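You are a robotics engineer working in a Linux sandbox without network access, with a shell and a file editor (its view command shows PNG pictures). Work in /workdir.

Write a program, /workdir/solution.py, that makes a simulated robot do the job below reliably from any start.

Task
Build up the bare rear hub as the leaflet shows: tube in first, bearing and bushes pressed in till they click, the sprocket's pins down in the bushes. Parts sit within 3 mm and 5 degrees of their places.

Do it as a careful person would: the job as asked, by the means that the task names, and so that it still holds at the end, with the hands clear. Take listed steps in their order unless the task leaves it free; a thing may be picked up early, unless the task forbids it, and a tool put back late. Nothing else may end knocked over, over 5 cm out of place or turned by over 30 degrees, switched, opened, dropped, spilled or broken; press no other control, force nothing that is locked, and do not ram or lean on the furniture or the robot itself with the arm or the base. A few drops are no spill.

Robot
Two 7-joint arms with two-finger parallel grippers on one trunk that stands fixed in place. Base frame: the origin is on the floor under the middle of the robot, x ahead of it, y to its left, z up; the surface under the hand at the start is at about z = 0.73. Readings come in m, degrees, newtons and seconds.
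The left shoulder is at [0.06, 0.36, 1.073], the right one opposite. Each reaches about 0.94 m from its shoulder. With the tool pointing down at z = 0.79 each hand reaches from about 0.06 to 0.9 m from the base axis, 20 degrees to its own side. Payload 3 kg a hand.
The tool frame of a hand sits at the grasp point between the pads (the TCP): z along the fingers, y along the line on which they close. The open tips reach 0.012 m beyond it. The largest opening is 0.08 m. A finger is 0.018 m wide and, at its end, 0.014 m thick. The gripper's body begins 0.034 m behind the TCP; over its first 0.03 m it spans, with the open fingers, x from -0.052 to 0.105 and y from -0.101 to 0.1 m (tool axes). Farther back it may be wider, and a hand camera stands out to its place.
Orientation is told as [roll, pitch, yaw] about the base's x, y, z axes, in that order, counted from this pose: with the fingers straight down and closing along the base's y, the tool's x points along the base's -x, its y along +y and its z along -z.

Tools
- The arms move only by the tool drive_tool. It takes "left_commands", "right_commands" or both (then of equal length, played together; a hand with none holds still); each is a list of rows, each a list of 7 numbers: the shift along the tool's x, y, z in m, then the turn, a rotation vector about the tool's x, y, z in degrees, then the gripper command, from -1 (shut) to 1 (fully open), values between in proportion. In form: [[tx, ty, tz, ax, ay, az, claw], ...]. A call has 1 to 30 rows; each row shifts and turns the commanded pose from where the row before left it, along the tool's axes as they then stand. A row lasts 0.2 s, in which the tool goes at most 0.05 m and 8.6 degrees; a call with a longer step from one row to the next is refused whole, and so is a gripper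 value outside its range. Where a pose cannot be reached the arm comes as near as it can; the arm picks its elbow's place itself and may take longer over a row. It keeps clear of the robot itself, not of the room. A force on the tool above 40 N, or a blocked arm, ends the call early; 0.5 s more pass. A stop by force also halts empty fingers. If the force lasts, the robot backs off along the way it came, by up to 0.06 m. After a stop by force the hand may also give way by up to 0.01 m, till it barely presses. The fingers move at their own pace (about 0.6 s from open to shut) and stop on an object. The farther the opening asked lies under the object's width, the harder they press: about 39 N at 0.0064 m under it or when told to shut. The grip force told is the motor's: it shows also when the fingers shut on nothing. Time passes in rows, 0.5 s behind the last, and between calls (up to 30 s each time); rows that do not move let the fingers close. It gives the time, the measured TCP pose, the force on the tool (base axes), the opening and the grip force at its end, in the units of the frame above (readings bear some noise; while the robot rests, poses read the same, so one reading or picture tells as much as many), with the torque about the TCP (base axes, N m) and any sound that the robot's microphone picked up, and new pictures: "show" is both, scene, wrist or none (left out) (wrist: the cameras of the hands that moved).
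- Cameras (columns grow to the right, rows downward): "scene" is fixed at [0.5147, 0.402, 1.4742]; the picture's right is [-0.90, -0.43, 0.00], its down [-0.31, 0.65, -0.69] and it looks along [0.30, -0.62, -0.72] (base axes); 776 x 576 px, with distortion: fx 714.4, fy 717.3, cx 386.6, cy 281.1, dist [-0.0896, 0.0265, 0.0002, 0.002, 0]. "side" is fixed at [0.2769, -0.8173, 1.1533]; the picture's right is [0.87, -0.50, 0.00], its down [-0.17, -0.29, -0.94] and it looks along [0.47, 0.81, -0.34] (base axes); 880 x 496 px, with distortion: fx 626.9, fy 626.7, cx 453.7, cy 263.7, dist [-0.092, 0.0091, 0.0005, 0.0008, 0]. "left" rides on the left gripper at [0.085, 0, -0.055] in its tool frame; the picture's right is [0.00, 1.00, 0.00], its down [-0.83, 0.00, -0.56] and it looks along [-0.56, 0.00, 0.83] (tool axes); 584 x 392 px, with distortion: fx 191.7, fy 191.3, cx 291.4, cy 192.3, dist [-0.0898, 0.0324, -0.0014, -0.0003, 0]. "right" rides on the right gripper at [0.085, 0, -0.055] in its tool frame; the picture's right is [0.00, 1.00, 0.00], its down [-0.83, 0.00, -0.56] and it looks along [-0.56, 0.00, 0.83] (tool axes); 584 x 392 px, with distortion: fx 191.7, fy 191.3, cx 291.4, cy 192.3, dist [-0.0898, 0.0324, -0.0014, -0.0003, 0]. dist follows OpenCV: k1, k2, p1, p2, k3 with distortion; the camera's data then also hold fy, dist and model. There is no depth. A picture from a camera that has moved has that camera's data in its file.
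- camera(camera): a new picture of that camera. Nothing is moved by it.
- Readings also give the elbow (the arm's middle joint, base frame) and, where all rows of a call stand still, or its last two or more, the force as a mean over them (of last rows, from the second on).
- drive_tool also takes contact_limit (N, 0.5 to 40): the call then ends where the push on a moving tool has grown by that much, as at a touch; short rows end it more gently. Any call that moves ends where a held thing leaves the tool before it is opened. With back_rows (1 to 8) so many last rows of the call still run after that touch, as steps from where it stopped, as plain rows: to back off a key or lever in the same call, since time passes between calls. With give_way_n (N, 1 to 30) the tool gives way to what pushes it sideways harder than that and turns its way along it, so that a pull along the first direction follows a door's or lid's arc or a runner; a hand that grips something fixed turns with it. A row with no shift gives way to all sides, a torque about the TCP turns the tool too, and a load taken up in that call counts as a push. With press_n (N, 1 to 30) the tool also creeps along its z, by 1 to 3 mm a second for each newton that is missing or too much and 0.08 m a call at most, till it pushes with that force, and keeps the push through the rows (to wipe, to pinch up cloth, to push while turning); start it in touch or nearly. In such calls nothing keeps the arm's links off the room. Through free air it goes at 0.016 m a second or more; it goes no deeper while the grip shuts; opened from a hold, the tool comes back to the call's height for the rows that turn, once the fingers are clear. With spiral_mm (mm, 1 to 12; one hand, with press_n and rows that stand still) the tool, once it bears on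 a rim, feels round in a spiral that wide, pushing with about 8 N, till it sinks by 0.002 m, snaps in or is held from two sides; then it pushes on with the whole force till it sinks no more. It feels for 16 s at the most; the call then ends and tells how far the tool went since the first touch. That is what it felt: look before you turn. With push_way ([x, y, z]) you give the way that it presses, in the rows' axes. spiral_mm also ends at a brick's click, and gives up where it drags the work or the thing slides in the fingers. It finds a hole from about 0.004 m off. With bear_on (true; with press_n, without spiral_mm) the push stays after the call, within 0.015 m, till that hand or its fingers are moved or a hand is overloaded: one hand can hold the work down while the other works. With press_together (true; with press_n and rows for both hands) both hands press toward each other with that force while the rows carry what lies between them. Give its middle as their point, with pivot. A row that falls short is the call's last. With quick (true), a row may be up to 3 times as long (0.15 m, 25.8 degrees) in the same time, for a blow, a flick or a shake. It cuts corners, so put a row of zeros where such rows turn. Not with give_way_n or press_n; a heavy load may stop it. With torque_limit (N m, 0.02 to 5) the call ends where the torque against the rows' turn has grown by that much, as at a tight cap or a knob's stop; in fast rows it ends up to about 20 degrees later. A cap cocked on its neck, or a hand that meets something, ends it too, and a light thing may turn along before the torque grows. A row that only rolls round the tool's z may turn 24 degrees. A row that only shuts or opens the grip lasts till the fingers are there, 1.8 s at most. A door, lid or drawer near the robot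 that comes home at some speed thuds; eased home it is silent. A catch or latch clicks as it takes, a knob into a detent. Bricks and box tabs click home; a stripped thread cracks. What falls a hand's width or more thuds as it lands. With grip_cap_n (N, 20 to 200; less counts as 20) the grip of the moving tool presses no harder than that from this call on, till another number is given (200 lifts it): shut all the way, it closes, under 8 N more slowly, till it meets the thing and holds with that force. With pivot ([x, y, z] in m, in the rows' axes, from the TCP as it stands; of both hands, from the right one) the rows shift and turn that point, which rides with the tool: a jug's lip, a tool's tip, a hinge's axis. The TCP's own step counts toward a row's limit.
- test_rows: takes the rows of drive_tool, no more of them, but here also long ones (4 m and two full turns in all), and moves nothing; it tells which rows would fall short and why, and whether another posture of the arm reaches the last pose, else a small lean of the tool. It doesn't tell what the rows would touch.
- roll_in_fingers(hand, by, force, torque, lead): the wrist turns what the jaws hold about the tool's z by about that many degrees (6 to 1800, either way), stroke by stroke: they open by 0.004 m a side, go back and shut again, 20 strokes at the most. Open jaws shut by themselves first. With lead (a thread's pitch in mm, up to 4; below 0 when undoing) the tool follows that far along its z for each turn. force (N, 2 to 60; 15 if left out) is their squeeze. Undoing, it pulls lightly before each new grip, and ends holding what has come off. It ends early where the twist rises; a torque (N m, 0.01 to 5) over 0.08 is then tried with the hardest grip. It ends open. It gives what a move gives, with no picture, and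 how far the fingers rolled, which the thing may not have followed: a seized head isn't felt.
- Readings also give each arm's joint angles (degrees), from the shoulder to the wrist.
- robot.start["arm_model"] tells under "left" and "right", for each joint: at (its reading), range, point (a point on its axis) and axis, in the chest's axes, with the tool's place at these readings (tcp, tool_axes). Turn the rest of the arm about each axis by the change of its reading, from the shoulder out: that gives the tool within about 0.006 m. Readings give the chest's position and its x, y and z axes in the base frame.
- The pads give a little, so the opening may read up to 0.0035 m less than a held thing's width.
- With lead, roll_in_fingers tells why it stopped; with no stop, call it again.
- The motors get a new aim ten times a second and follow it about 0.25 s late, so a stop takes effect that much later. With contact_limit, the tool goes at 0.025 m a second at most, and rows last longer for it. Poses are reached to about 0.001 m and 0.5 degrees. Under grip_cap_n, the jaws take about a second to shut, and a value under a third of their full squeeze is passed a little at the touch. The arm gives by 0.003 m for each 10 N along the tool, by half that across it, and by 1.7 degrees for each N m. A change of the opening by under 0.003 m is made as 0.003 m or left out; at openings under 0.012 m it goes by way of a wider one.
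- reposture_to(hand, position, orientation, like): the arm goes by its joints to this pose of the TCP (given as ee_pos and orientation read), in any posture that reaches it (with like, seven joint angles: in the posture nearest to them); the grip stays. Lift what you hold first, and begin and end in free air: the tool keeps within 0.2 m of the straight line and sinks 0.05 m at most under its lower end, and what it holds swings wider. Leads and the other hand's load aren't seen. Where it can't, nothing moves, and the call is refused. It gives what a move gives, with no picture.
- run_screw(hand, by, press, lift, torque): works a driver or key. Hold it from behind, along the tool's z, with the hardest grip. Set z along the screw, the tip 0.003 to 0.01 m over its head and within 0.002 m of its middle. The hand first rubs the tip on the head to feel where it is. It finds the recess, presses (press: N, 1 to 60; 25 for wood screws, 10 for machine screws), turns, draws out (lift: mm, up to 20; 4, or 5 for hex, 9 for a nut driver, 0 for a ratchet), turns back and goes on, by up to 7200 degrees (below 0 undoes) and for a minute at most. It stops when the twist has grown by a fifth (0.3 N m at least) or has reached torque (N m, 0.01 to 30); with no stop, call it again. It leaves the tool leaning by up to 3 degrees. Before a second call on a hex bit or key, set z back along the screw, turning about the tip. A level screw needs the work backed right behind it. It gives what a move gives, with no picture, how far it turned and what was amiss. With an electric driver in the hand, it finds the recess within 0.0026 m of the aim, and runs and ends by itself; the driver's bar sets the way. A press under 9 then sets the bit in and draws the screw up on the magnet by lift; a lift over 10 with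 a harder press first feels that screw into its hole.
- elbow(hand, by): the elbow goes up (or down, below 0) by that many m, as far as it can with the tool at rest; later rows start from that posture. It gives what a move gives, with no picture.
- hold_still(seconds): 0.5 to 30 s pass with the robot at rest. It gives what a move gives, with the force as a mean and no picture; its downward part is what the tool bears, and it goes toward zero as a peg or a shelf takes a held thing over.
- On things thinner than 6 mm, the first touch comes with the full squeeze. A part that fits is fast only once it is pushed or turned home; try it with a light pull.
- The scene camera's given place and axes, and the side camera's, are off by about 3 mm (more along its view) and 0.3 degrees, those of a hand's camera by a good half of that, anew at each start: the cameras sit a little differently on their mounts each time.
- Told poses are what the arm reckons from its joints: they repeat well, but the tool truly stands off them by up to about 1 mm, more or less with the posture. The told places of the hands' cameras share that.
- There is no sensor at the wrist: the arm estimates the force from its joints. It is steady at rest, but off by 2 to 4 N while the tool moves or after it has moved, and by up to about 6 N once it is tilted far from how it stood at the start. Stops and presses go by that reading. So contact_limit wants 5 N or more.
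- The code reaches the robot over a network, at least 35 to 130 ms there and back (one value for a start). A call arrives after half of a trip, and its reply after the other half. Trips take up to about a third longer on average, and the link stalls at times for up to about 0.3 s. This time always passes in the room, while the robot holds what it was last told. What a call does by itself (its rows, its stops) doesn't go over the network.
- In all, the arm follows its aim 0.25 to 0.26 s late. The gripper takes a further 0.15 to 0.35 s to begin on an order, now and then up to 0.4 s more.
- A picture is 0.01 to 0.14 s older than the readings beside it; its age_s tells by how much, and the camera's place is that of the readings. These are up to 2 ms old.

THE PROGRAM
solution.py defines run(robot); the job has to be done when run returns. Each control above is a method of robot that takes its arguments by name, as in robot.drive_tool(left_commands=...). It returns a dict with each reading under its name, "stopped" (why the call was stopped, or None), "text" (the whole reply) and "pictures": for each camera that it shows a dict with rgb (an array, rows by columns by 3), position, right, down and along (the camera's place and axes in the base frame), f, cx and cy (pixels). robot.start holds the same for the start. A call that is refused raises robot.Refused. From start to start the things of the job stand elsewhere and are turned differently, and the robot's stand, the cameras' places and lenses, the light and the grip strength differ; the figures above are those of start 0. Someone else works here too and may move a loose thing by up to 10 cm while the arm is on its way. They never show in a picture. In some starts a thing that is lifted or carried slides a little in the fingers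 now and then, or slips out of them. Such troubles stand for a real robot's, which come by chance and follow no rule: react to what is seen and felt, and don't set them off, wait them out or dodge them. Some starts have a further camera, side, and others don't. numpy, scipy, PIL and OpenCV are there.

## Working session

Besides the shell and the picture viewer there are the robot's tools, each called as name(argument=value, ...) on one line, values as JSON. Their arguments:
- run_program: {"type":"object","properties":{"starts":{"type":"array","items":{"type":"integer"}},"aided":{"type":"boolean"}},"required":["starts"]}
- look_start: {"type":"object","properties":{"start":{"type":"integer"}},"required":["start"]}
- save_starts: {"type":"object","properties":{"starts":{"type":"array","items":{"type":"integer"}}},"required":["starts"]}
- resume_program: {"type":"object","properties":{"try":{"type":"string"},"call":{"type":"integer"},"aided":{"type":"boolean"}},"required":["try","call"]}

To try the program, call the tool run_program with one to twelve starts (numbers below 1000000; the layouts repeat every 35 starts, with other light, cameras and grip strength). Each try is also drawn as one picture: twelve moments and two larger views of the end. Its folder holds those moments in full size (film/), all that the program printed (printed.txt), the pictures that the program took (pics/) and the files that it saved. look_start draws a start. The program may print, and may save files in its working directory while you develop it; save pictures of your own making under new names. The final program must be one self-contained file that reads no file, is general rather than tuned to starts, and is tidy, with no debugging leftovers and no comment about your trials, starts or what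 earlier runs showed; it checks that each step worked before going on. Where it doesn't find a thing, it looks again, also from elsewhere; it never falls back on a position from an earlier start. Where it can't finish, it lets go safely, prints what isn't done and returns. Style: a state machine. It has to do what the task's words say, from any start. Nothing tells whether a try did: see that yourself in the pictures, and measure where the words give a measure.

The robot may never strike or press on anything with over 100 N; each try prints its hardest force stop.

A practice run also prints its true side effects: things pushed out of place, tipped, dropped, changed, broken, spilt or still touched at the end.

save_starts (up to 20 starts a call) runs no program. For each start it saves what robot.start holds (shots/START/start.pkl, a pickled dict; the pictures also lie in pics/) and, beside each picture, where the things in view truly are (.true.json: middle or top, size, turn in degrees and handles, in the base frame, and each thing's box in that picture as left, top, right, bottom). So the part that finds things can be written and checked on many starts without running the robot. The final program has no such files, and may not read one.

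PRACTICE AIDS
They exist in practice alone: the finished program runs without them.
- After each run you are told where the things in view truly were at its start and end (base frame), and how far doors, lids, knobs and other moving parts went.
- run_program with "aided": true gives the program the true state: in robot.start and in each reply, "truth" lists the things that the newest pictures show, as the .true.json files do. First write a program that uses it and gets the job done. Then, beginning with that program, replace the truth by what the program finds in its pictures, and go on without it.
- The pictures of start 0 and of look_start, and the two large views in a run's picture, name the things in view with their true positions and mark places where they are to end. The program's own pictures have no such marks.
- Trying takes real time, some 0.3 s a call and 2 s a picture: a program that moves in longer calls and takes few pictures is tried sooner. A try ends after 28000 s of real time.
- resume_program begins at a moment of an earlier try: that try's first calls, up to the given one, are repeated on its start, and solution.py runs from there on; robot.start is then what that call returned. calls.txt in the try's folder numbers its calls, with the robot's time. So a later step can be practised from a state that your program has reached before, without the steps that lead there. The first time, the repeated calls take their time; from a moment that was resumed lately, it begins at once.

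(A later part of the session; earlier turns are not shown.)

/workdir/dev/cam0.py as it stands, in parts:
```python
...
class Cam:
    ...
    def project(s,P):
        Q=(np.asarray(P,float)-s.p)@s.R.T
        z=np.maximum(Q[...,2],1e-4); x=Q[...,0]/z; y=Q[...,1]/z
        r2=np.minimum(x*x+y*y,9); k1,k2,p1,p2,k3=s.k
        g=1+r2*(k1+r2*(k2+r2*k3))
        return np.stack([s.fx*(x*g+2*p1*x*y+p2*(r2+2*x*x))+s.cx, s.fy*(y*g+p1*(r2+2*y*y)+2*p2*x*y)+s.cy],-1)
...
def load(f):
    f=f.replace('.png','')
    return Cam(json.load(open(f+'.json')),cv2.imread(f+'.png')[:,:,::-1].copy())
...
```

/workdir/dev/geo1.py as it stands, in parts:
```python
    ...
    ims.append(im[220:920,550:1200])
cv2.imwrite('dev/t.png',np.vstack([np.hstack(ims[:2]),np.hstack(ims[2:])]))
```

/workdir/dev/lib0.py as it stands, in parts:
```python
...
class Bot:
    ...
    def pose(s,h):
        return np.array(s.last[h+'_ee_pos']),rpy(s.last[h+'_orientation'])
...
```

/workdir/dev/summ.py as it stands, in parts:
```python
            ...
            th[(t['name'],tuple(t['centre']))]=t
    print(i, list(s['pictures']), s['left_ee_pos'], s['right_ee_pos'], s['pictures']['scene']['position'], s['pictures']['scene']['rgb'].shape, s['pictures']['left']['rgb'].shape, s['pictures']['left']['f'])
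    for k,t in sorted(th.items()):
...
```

View /workdir/dev/t2.png

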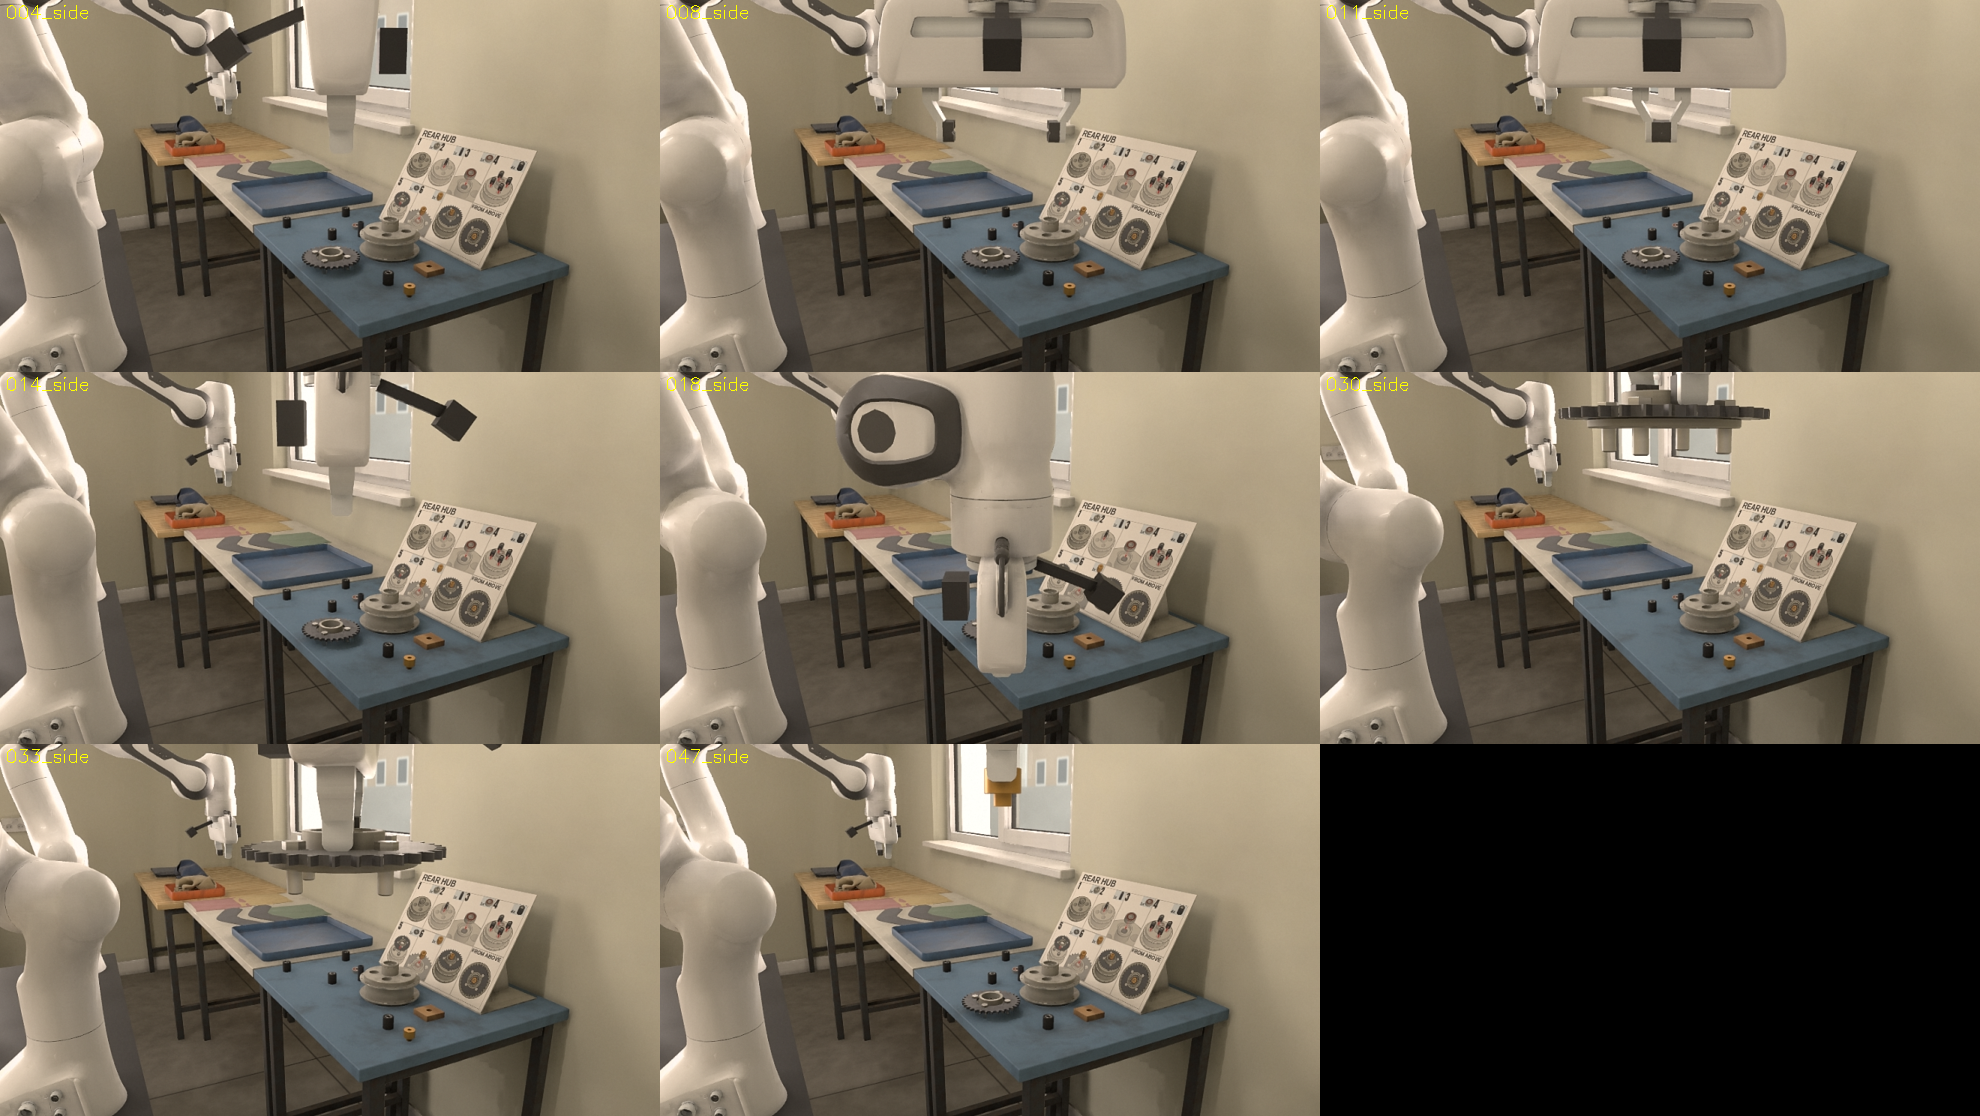

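```bash
cd /workdir; cat > dev/geo2.py <<'E'
import sys; sys.path.insert(0,'/workdir/dev')
from cam0 import *; from lib0 import *
L=pickle.load(open('runs/007_start22/log.pkl','rb'))
views=[];pose=None
for n,kw,r in L:
    if 'right_ee_pos' in r: pose=(np.array(r['right_ee_pos']),rpy(r['right_orientation']))
    if n=='camera':
        c=Cam(r['pictures'][kw['camera']])
        if kw['camera']=='side': views.append((c,pose))
        else: print((pose[1].T@(c.p-pose[0])*1000).round(2),(c.R@pose[1]).round(4).tolist())
def plane(c,o,u,v,ur,vr,res,grid):
    U,V=np.meshgrid(np.arange(ur[0],ur[1],res),np.arange(vr[0],vr[1],res))
    uv=c.project(o+U[...,None]*u/1e3+V[...,None]*v/1e3).astype(np.float32)
    im=cv2.remap(c.rgb[:,:,::-1],uv[...,0],uv[...,1],cv2.INTER_CUBIC)
    ov=im.copy()
    for a in range(int(np.ceil(ur[0]/grid))*grid,ur[1],grid):
        x=int((a-ur[0])/res); cv2.line(ov,(x,0),(x,im.shape[0]),(255,0,0),1); cv2.putText(im,str(a),(x+2,12),0,.4,(0,0,255),1)
    for a in range(int(np.ceil(vr[0]/grid))*grid,vr[1],grid):
        y=int((a-vr[0])/res); cv2.line(ov,(0,y),(im.shape[1],y),(255,0,0),1); cv2.putText(im,str(a),(2,y-2),0,.4,(0,0,255),1)
    return cv2.addWeighted(im,.75,ov,.25,0)
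c,(p,R)=views[0]; a=plane(c,p,R[:,0],R[:,2],(-70,120),(-90,20),.25,10)
c,(p,R)=views[1]; b=plane(c,p,R[:,1],R[:,2],(-110,80),(-90,20),.25,10)
c,(p,R)=views[5]; u=-c.R[0]; d=plane(c,p,u,R[:,2],(-76,76),(-10,45),.2,10)
c,(p,R)=views[7]; u=-c.R[0]; e=plane(c,p,u,R[:,2],(-38,38),(-5,35),.1,5)
H=max(d.shape[0],e.shape[0]); pad=lambda i:cv2.copyMakeBorder(i,0,H-i.shape[0],0,760-i.shape[1],0)
cv2.imwrite('dev/t.png',np.vstack([np.hstack([a,b]),np.hstack([pad(d),pad(e)])]))
E
python3 dev/geo2.py
```

```text
[ 84.56  -0.75 -55.05] [[-0.0025, 1.0, 0.003], [-0.827, -0.0003, -0.5622], [-0.5622, -0.0039, 0.827]]
[ 86.11  -0.3  -55.3 ] [[-0.0013, 1.0, 0.0003], [-0.8274, -0.0009, -0.5617], [-0.5617, -0.001, 0.8274]]
[ 86.15  -0.36 -55.2 ] [[-0.0014, 1.0, 0.0002], [-0.8273, -0.001, -0.5617], [-0.5617, -0.001, 0.8273]]
[ 85.27   1.31 -55.5 ] [[-0.0016, 1.0, -0.0004], [-0.8274, -0.0016, -0.5616], [-0.5616, -0.0006, 0.8274]]
[ 84.86   0.84 -55.55] [[-0.0004, 1.0, -0.0005], [-0.828, -0.0006, -0.5607], [-0.5607, 0.0001, 0.828]]
[ 84.72   1.18 -55.2 ] [[-0.0005, 1.0, -0.0018], [-0.8269, -0.0014, -0.5624], [-0.5624, 0.0012, 0.8269]]
[ 84.69   0.93 -55.5 ] [[-0.0016, 1.0, -0.0009], [-0.8271, -0.0018, -0.562], [-0.562, -0.0001, 0.8271]]
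[ 84.57   1.02 -55.24] [[-0.0009, 1.0, -0.0008], [-0.827, -0.0012, -0.5622], [-0.5622, 0.0001, 0.827]]
[ 85.25   0.85 -55.4 ] [[-0.0013, 1.0, -0.0014], [-0.8277, -0.0019, -0.5611], [-0.5611, 0.0004, 0.8277]]
[ 85.44   0.94 -55.15] [[-0.0008, 1.0, -0.0027], [-0.8267, -0.0022, -0.5626], [-0.5626, 0.0018, 0.8267]]
```

View /workdir/dev/t.png

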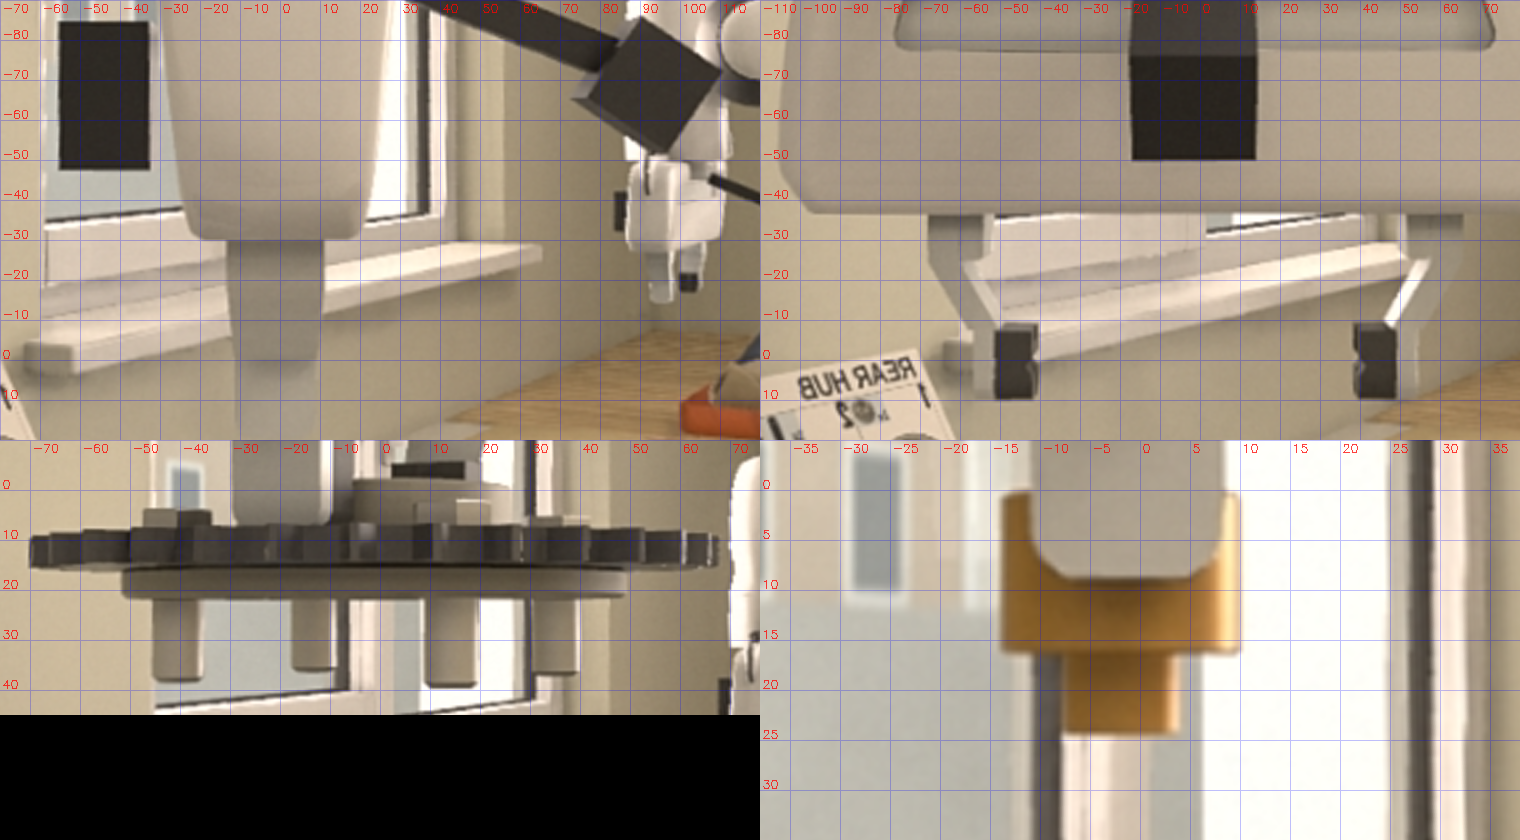

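```bash
cd /workdir
mkdir -p src; cat > src/p1_base.py <<'E'
import math
from collections import namedtuple

import cv2
import numpy as np
from scipy.optimize import least_squares
from scipy.spatial.transform import Rotation

MM = 0.001
UP = np.array([0.0, 0.0, 1.0])
HANDS = ("left", "right")
FINGERS_DOWN = np.diag([-1.0, 1.0, -1.0])


def turn(axis, degrees):
    return Rotation.from_euler(axis, degrees, degrees=True).as_matrix()


def heading(degrees):
    return np.array([math.cos(math.radians(degrees)), math.sin(math.radians(degrees)), 0.0])


def azimuth(vector):
    return math.degrees(math.atan2(vector[1], vector[0]))


def wrapped(angle, period=360.0):
    return (angle + period / 2) % period - period / 2


def norm(vector):
    return float(np.linalg.norm(vector))


class Frame(namedtuple("Frame", "p R")):
    """A rigid placement: origin p and axes R."""

    def to_world(self, points):
        return np.asarray(points) @ self.R.T + self.p

    def to_local(self, points):
        return (np.asarray(points) - self.p) @ self.R

    def __matmul__(self, other):
        return Frame(self.to_world(other.p), self.R @ other.R)

    def inverse(self):
        return Frame(-self.p @ self.R, self.R.T)


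class Pose(namedtuple("Pose", "p yaw tilt")):
    """A tool pose whose jaws close horizontally. The yaw is not wrapped; a positive tilt raises the camera."""

    @property
    def frame(self):
        return Frame(self.p, turn("z", self.yaw) @ FINGERS_DOWN @ turn("y", self.tilt))

    def shifted(self, by):
        return self._replace(p=self.p + by)

    def at_height(self, z):
        return self._replace(p=np.array([self.p[0], self.p[1], z]))

    def towards(self, goal, step, angle):
        """Evenly spaced poses up to the goal, no more than `step` m and `angle` degrees apart."""
        swing = math.hypot(goal.yaw - self.yaw, goal.tilt - self.tilt)
        count = max(1, math.ceil(norm(goal.p - self.p) / step), math.ceil(swing / angle))
        return [Pose(*(a + (b - a) * k / count for a, b in zip(self, goal))) for k in range(1, count + 1)]


class Kinematics:
    """Tells how comfortably one arm reaches tool poses."""

    def __init__(self, start, hand):
        model = start["arm_model"][hand]
        chest = np.array(start["chest position"])
        self.points = np.array(model["point"]) + chest
        self.axes = np.array(model["axis"])
        self.axes /= np.linalg.norm(self.axes, axis=1, keepdims=True)
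        self.zero = np.radians(model["at"])
        self.limits = np.radians(model["range"])
        self.tool = Frame(np.array(model["tcp"]) + chest, np.array(model["tool_axes"]).T)
        self.shoulder = self.points[0]
        self.sense = 1.0 if hand == "right" else -1.0

    def radial(self, point):
        return azimuth(point - self.shoulder)

    def forward(self, q):
        R, t = np.tile(np.eye(3), (len(q), 1, 1)), np.zeros((len(q), 3))
        points, axes = [], []
        for j in range(7):
            points.append(R @ self.points[j] + t)
            axes.append(R @ self.axes[j])
            R = R @ Rotation.from_rotvec(np.outer(q[:, j] - self.zero[j], self.axes[j])).as_matrix()
            t = points[-1] - R @ self.points[j]
        return R @ self.tool.p + t, R @ self.tool.R, np.stack(points, 1), np.stack(axes, 1)

    def solve(self, poses):
        """Joint angles, joint places and the remaining miss, reached by leaning over from the upright tool."""
        goal = np.array([pose.p for pose in poses])
        yaw, tilt = np.array([pose[1:] for pose in poses], float).T
        radial = np.degrees(np.arctan2(*(goal - self.shoulder).T[1::-1]))
        q = np.radians(np.tile([0.0, 30.0, 0.0, 110.0, 0.0, 40.0, 0.0], (len(poses), 1)))
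        q[:, 0], q[:, 6] = np.radians(self.sense * radial), np.radians(self.sense * (radial - yaw))
        level = Rotation.from_euler("z", yaw[:, None], degrees=True).as_matrix() @ FINGERS_DOWN
        for lean in np.clip(np.arange(-2, 22) / 10, 0, 1):
            wanted = level @ Rotation.from_euler("y", lean * tilt[:, None], degrees=True).as_matrix()
            p, R, points, axes = self.forward(q)
            twist = Rotation.from_matrix(wanted @ R.transpose(0, 2, 1)).as_rotvec()
            error = np.concatenate([goal - p, 0.3 * twist], 1)
            J = np.concatenate([np.cross(axes, p[:, None] - points), 0.3 * axes], 2)
            gain = np.linalg.solve(J.transpose(0, 2, 1) @ J + 3e-4 * np.eye(6), error[..., None])
            q = np.clip(q + np.clip((J @ gain)[..., 0], -0.3, 0.3), *self.limits.T)
        return np.degrees(q), points, np.linalg.norm(error, axis=1)
E
cat > dev/t_ik.py <<'E'
import sys,pickle,time; sys.path.insert(0,'/workdir/src')
from p1_base import *
s=pickle.load(open('shots/22/start.pkl','rb'))
np.set_printoptions(precision=1,suppress=True,linewidth=200)
k=Kinematics(s,'right')
P=lambda x,y,z,a,t:Pose(np.array([x,y,z]),a,t)
ps=[P(.759,-.18,.87,0,0),P(.759,-.18,.845,190,25),P(.591,-.192,.9,190,25),P(.541,-.192,.8,190,30),P(.797,.121,.763,215,25),P(.797,.121,.89,215,25),P(.7878,-.2078,.8138,136,15),P(.667,-.396,.756,177,15),P(.759,-.18,.84,140,70),P(.759,-.18,.84,190,70),P(.759,-.18,.84,100,70)]
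q,pt,m=k.solve(ps)
for a,b,c in zip(q,pt,m): print(a,round(c*1000,1),round(norm(b[4]-k.shoulder),4),b[4][2].round(3))
k=Kinematics(s,'left')
q,pt,m=k.solve([P(.759,.18,.845,-190,25),P(.5,.35,1.05,0,0)]);print(q,m)
t=time.time();k.solve(ps*100);print(time.time()-t)
E
python3 dev/t_ik.py
```

```text
[14.4 43.8  0.  83.5 -0.  52.7 14.4] 0.0 0.6338 1.077
[  17.    40.    -2.8  104.9   -2.3   10.3 -172.6] 0.0 0.5602 0.996
[  26.9   13.1  -11.1  141.3  -15.3    1.1 -158.2] 0.0 0.3931 1.053
[  37.7   29.1  -16.3  147.9   -0.6  -25.1 -164.1] 0.0 0.358 0.937
[  32.9   92.4    0.7   18.8    0.4   43.4 -182.5] 12.5 0.7175 0.915
[  32.9   86.     0.5   12.2    0.5   56.9 -182.3] 0.0 0.7136 1.04
[  20.9   50.4   -9.1   84.1   -9.5   38.5 -113.4] 0.0 0.6319 1.005
[  -3.6   38.9    0.2  121.5    0.1    4.6 -180.6] 0.0 0.4898 0.933
[ 70.   69.3 -58.5  99.1 -45.5  23.5 -53.3] 0.0 0.5821 0.96
[  32.1   57.7  -18.6  110.4    6.4  -33.  -165. ] 139.2 0.538 0.834
[ 44.4  72.7 -28.9  56.  -36.8  84.7 -58.1] 0.0 0.6963 0.955
[[  17.    40.    -2.8  104.9   -2.3   10.3 -172.6]
 [   1.3  -17.1   -0.   140.5    0.    56.6    1.3]] [0. 0.]
0.19490480422973633
```

```bash
cd /workdir; ls; cat src/p1_base.py; cat dev/lib0.py
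```

```text
dev
pics
runs
shots
solution.py
src
start0
import math
from collections import namedtuple

import cv2
import numpy as np
from scipy.optimize import least_squares
from scipy.spatial.transform import Rotation

MM = 0.001
UP = np.array([0.0, 0.0, 1.0])
HANDS = ("left", "right")
FINGERS_DOWN = np.diag([-1.0, 1.0, -1.0])


def turn(axis, degrees):
    return Rotation.from_euler(axis, degrees, degrees=True).as_matrix()


def heading(degrees):
    return np.array([math.cos(math.radians(degrees)), math.sin(math.radians(degrees)), 0.0])


def azimuth(vector):
    return math.degrees(math.atan2(vector[1], vector[0]))


def wrapped(angle, period=360.0):
    return (angle + period / 2) % period - period / 2


def norm(vector):
    return float(np.linalg.norm(vector))


class Frame(namedtuple("Frame", "p R")):
    """A rigid placement: origin p and axes R."""

    def to_world(self, points):
        return np.asarray(points) @ self.R.T + self.p

    def to_local(self, points):
        return (np.asarray(points) - self.p) @ self.R

    def __matmul__(self, other):
        return Frame(self.to_world(other.p), self.R @ other.R)

    def inverse(self):
        return Frame(-self.p @ self.R, self.R.T)


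class Pose(namedtuple("Pose", "p yaw tilt")):
    """A tool pose whose jaws close horizontally. The yaw is not wrapped; a positive tilt raises the camera."""

    @property
    def frame(self):
        return Frame(self.p, turn("z", self.yaw) @ FINGERS_DOWN @ turn("y", self.tilt))

    def shifted(self, by):
        return self._replace(p=self.p + by)

    def at_height(self, z):
        return self._replace(p=np.array([self.p[0], self.p[1], z]))

    def towards(self, goal, step, angle):
        """Evenly spaced poses up to the goal, no more than `step` m and `angle` degrees apart."""
        swing = math.hypot(goal.yaw - self.yaw, goal.tilt - self.tilt)
        count = max(1, math.ceil(norm(goal.p - self.p) / step), math.ceil(swing / angle))
        return [Pose(*(a + (b - a) * k / count for a, b in zip(self, goal))) for k in range(1, count + 1)]


class Kinematics:
    """Tells how comfortably one arm reaches tool poses."""

    def __init__(self, start, hand):
        model = start["arm_model"][hand]
        chest = np.array(start["chest position"])
        self.points = np.array(model["point"]) + chest
        self.axes = np.array(model["axis"])
        self.axes /= np.linalg.norm(self.axes, axis=1, keepdims=True)
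        self.zero = np.radians(model["at"])
        self.limits = np.radians(model["range"])
        self.tool = Frame(np.array(model["tcp"]) + chest, np.array(model["tool_axes"]).T)
        self.shoulder = self.points[0]
        self.sense = 1.0 if hand == "right" else -1.0

    def radial(self, point):
        return azimuth(point - self.shoulder)

    def forward(self, q):
        R, t = np.tile(np.eye(3), (len(q), 1, 1)), np.zeros((len(q), 3))
        points, axes = [], []
        for j in range(7):
            points.append(R @ self.points[j] + t)
            axes.append(R @ self.axes[j])
            R = R @ Rotation.from_rotvec(np.outer(q[:, j] - self.zero[j], self.axes[j])).as_matrix()
            t = points[-1] - R @ self.points[j]
        return R @ self.tool.p + t, R @ self.tool.R, np.stack(points, 1), np.stack(axes, 1)

    def solve(self, poses):
        """Joint angles, joint places and the remaining miss, reached by leaning over from the upright tool."""
        goal = np.array([pose.p for pose in poses])
        yaw, tilt = np.array([pose[1:] for pose in poses], float).T
        radial = np.degrees(np.arctan2(*(goal - self.shoulder).T[1::-1]))
        q = np.radians(np.tile([0.0, 30.0, 0.0, 110.0, 0.0, 40.0, 0.0], (len(poses), 1)))
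        q[:, 0], q[:, 6] = np.radians(self.sense * radial), np.radians(self.sense * (radial - yaw))
        level = Rotation.from_euler("z", yaw[:, None], degrees=True).as_matrix() @ FINGERS_DOWN
        for lean in np.clip(np.arange(-2, 22) / 10, 0, 1):
            wanted = level @ Rotation.from_euler("y", lean * tilt[:, None], degrees=True).as_matrix()
            p, R, points, axes = self.forward(q)
            twist = Rotation.from_matrix(wanted @ R.transpose(0, 2, 1)).as_rotvec()
            error = np.concatenate([goal - p, 0.3 * twist], 1)
            J = np.concatenate([np.cross(axes, p[:, None] - points), 0.3 * axes], 2)
            gain = np.linalg.solve(J.transpose(0, 2, 1) @ J + 3e-4 * np.eye(6), error[..., None])
            q = np.clip(q + np.clip((J @ gain)[..., 0], -0.3, 0.3), *self.limits.T)
        return np.degrees(q), points, np.linalg.norm(error, axis=1)
import numpy as np, math
from scipy.spatial.transform import Rotation as Rot
R0=np.diag([-1.,1.,-1.])
def rpy(o): return Rot.from_euler('xyz',o,degrees=True).as_matrix()@R0
def Rz(a): return Rot.from_euler('z',a,degrees=True).as_matrix()
def Ry(a): return Rot.from_euler('y',a,degrees=True).as_matrix()
def toolR(yaw,tilt=0):
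    # tilt>0 : fingers point toward the camera side (camera raised)
    return Rz(yaw)@R0@Ry(tilt)
class Bot:
    def __init__(s,robot):
        s.r=robot; s.last=robot.start; s.grip={'left':1.,'right':1.}
    def pose(s,h):
        return np.array(s.last[h+'_ee_pos']),rpy(s.last[h+'_orientation'])
    def rows(s,h,p,R,step=0.04,ang=8.0,start=None,grip=None):
        p0,Ra=start or s.pose(h)
        rv=Rot.from_matrix(Ra.T@R).as_rotvec()
        n=max(1,math.ceil(np.linalg.norm(p-p0)/step),math.ceil(np.degrees(np.linalg.norm(rv))/ang))
        out=[]
        g=s.grip[h] if grip is None else grip
        for k in range(n):
            Rk=Ra@Rot.from_rotvec(rv*k/n).as_matrix()
            out.append([*(Rk.T@(p-p0)/n),*np.degrees(rv/n),g])
        return [[float(x) for x in r] for r in out]
    def drive(s,h,rows,**kw):
        s.grip[h]=rows[-1][6]
        for k in range(0,len(rows),30):
            s.last=s.r.drive_tool(**{h+'_commands':rows[k:k+30]},**kw)
            if s.last['stopped']: break
        return s.last
    def move(s,h,p,R,step=0.04,ang=8.0,grip=None,**kw):
        p=np.array(p,float)
        r=s.drive(h,s.rows(h,p,R,step,ang,grip=grip),**kw)
        q,Q=s.pose(h)
        print('move',h,p.round(4),'err mm',((q-p)*1000).round(1),'deg',np.degrees(Rot.from_matrix(Q@R.T).as_rotvec()).round(2),'F',r[h+'_ft_force'],'gap',r[h+'_finger_gap'],r[h+'_joint angles'],'t',r['time_s'],r['stopped'] or '',r.get('sound',''))
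        return r
    def look(s,c):
        r=s.r.camera(camera=c); return r
def things(r):
    T={}
    tr=r['truth']
    for t in tr['things'] if isinstance(tr,dict) else tr: T.setdefault(t['name'].split()[-1],[]).append(t)
    return T
def brief(r,h):
    skip=('chest','left_' if h=='right' else 'right_','elbow','allow a turn')
    print('   |'+' | '.join(l for l in r['text'].split('\n') if not any(k in l for k in skip)))
def extra(s,h,g,n=1,**kw):
    r=s.drive(h,[[0,0,0,0,0,0,g]]*n,**kw); brief(r,h); return r
Bot.claw=extra
def gapcmd(w): return w/0.04-1
def tr(b,h,*names):
    r=b.look(h); T=things(r)
    for n in names: print('   truth',n,[(t['centre'],t['tilt'],t['foot_top_z'],t['yaw']) for t in T.get(n,[])])
    return T
class Bot2(Bot):
    def __init__(s,robot):
        super().__init__(robot); s.cmd={h:s.pose(h) for h in('left','right')}
        for h in s.grip: s.grip[h]=float(np.clip(s.last[h+'_finger_gap']/.04-1,-1,1))
    def sync(s,h): s.cmd[h]=s.pose(h)
    def move(s,h,p,R,step=0.04,ang=8.0,grip=None,quiet=False,**kw):
        p=np.array(p,float)
        r=s.drive(h,s.rows(h,p,R,step,ang,start=s.cmd[h],grip=grip),**kw)
        s.cmd[h]=(p,R)
        q,Q=s.pose(h)
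        if r['stopped']: s.sync(h)
        if not quiet: print('move',h,p.round(4),'err mm',((q-p)*1000).round(1),'deg',np.degrees(Rot.from_matrix(Q@R.T).as_rotvec()).round(2),'F',r[h+'_ft_force'],'gap',r[h+'_finger_gap'],'t',r['time_s'],r['stopped'] or '',r.get('heard',''))
        return r
    def fine(s,h,p,R,n=3,**kw):
        p=np.array(p,float); s.move(h,p,R,quiet=True,**kw); log=[]
        for k in range(n+1):
            q,Q=s.pose(h); log.append(((q-p)*1000).round(1).tolist())
            if k==n or np.linalg.norm(q-p)<.0003: break
            s.move(h,s.cmd[h][0]+p-q,R@Q.T@s.cmd[h][1],quiet=True)
        print('fine',log,np.degrees(Rot.from_matrix(Q@R.T).as_rotvec()).round(2))
    def rel(s,h,d,**kw): return s.move(h,s.cmd[h][0]+d,s.cmd[h][1],**kw)
import pickle
class Rec:
    def __init__(s,robot):
        s._r=robot; s.log=[]; s.start=robot.start; s.Refused=robot.Refused; s.log.append(('start',{},robot.start))
    def __getattr__(s,n):
        f=getattr(s._r,n)
        def g(**kw):
            r=f(**kw); s.log.append((n,kw,r)); return r
        return g
    def save(s,f='log.pkl'): pickle.dump(s.log,open(f,'wb'))
```

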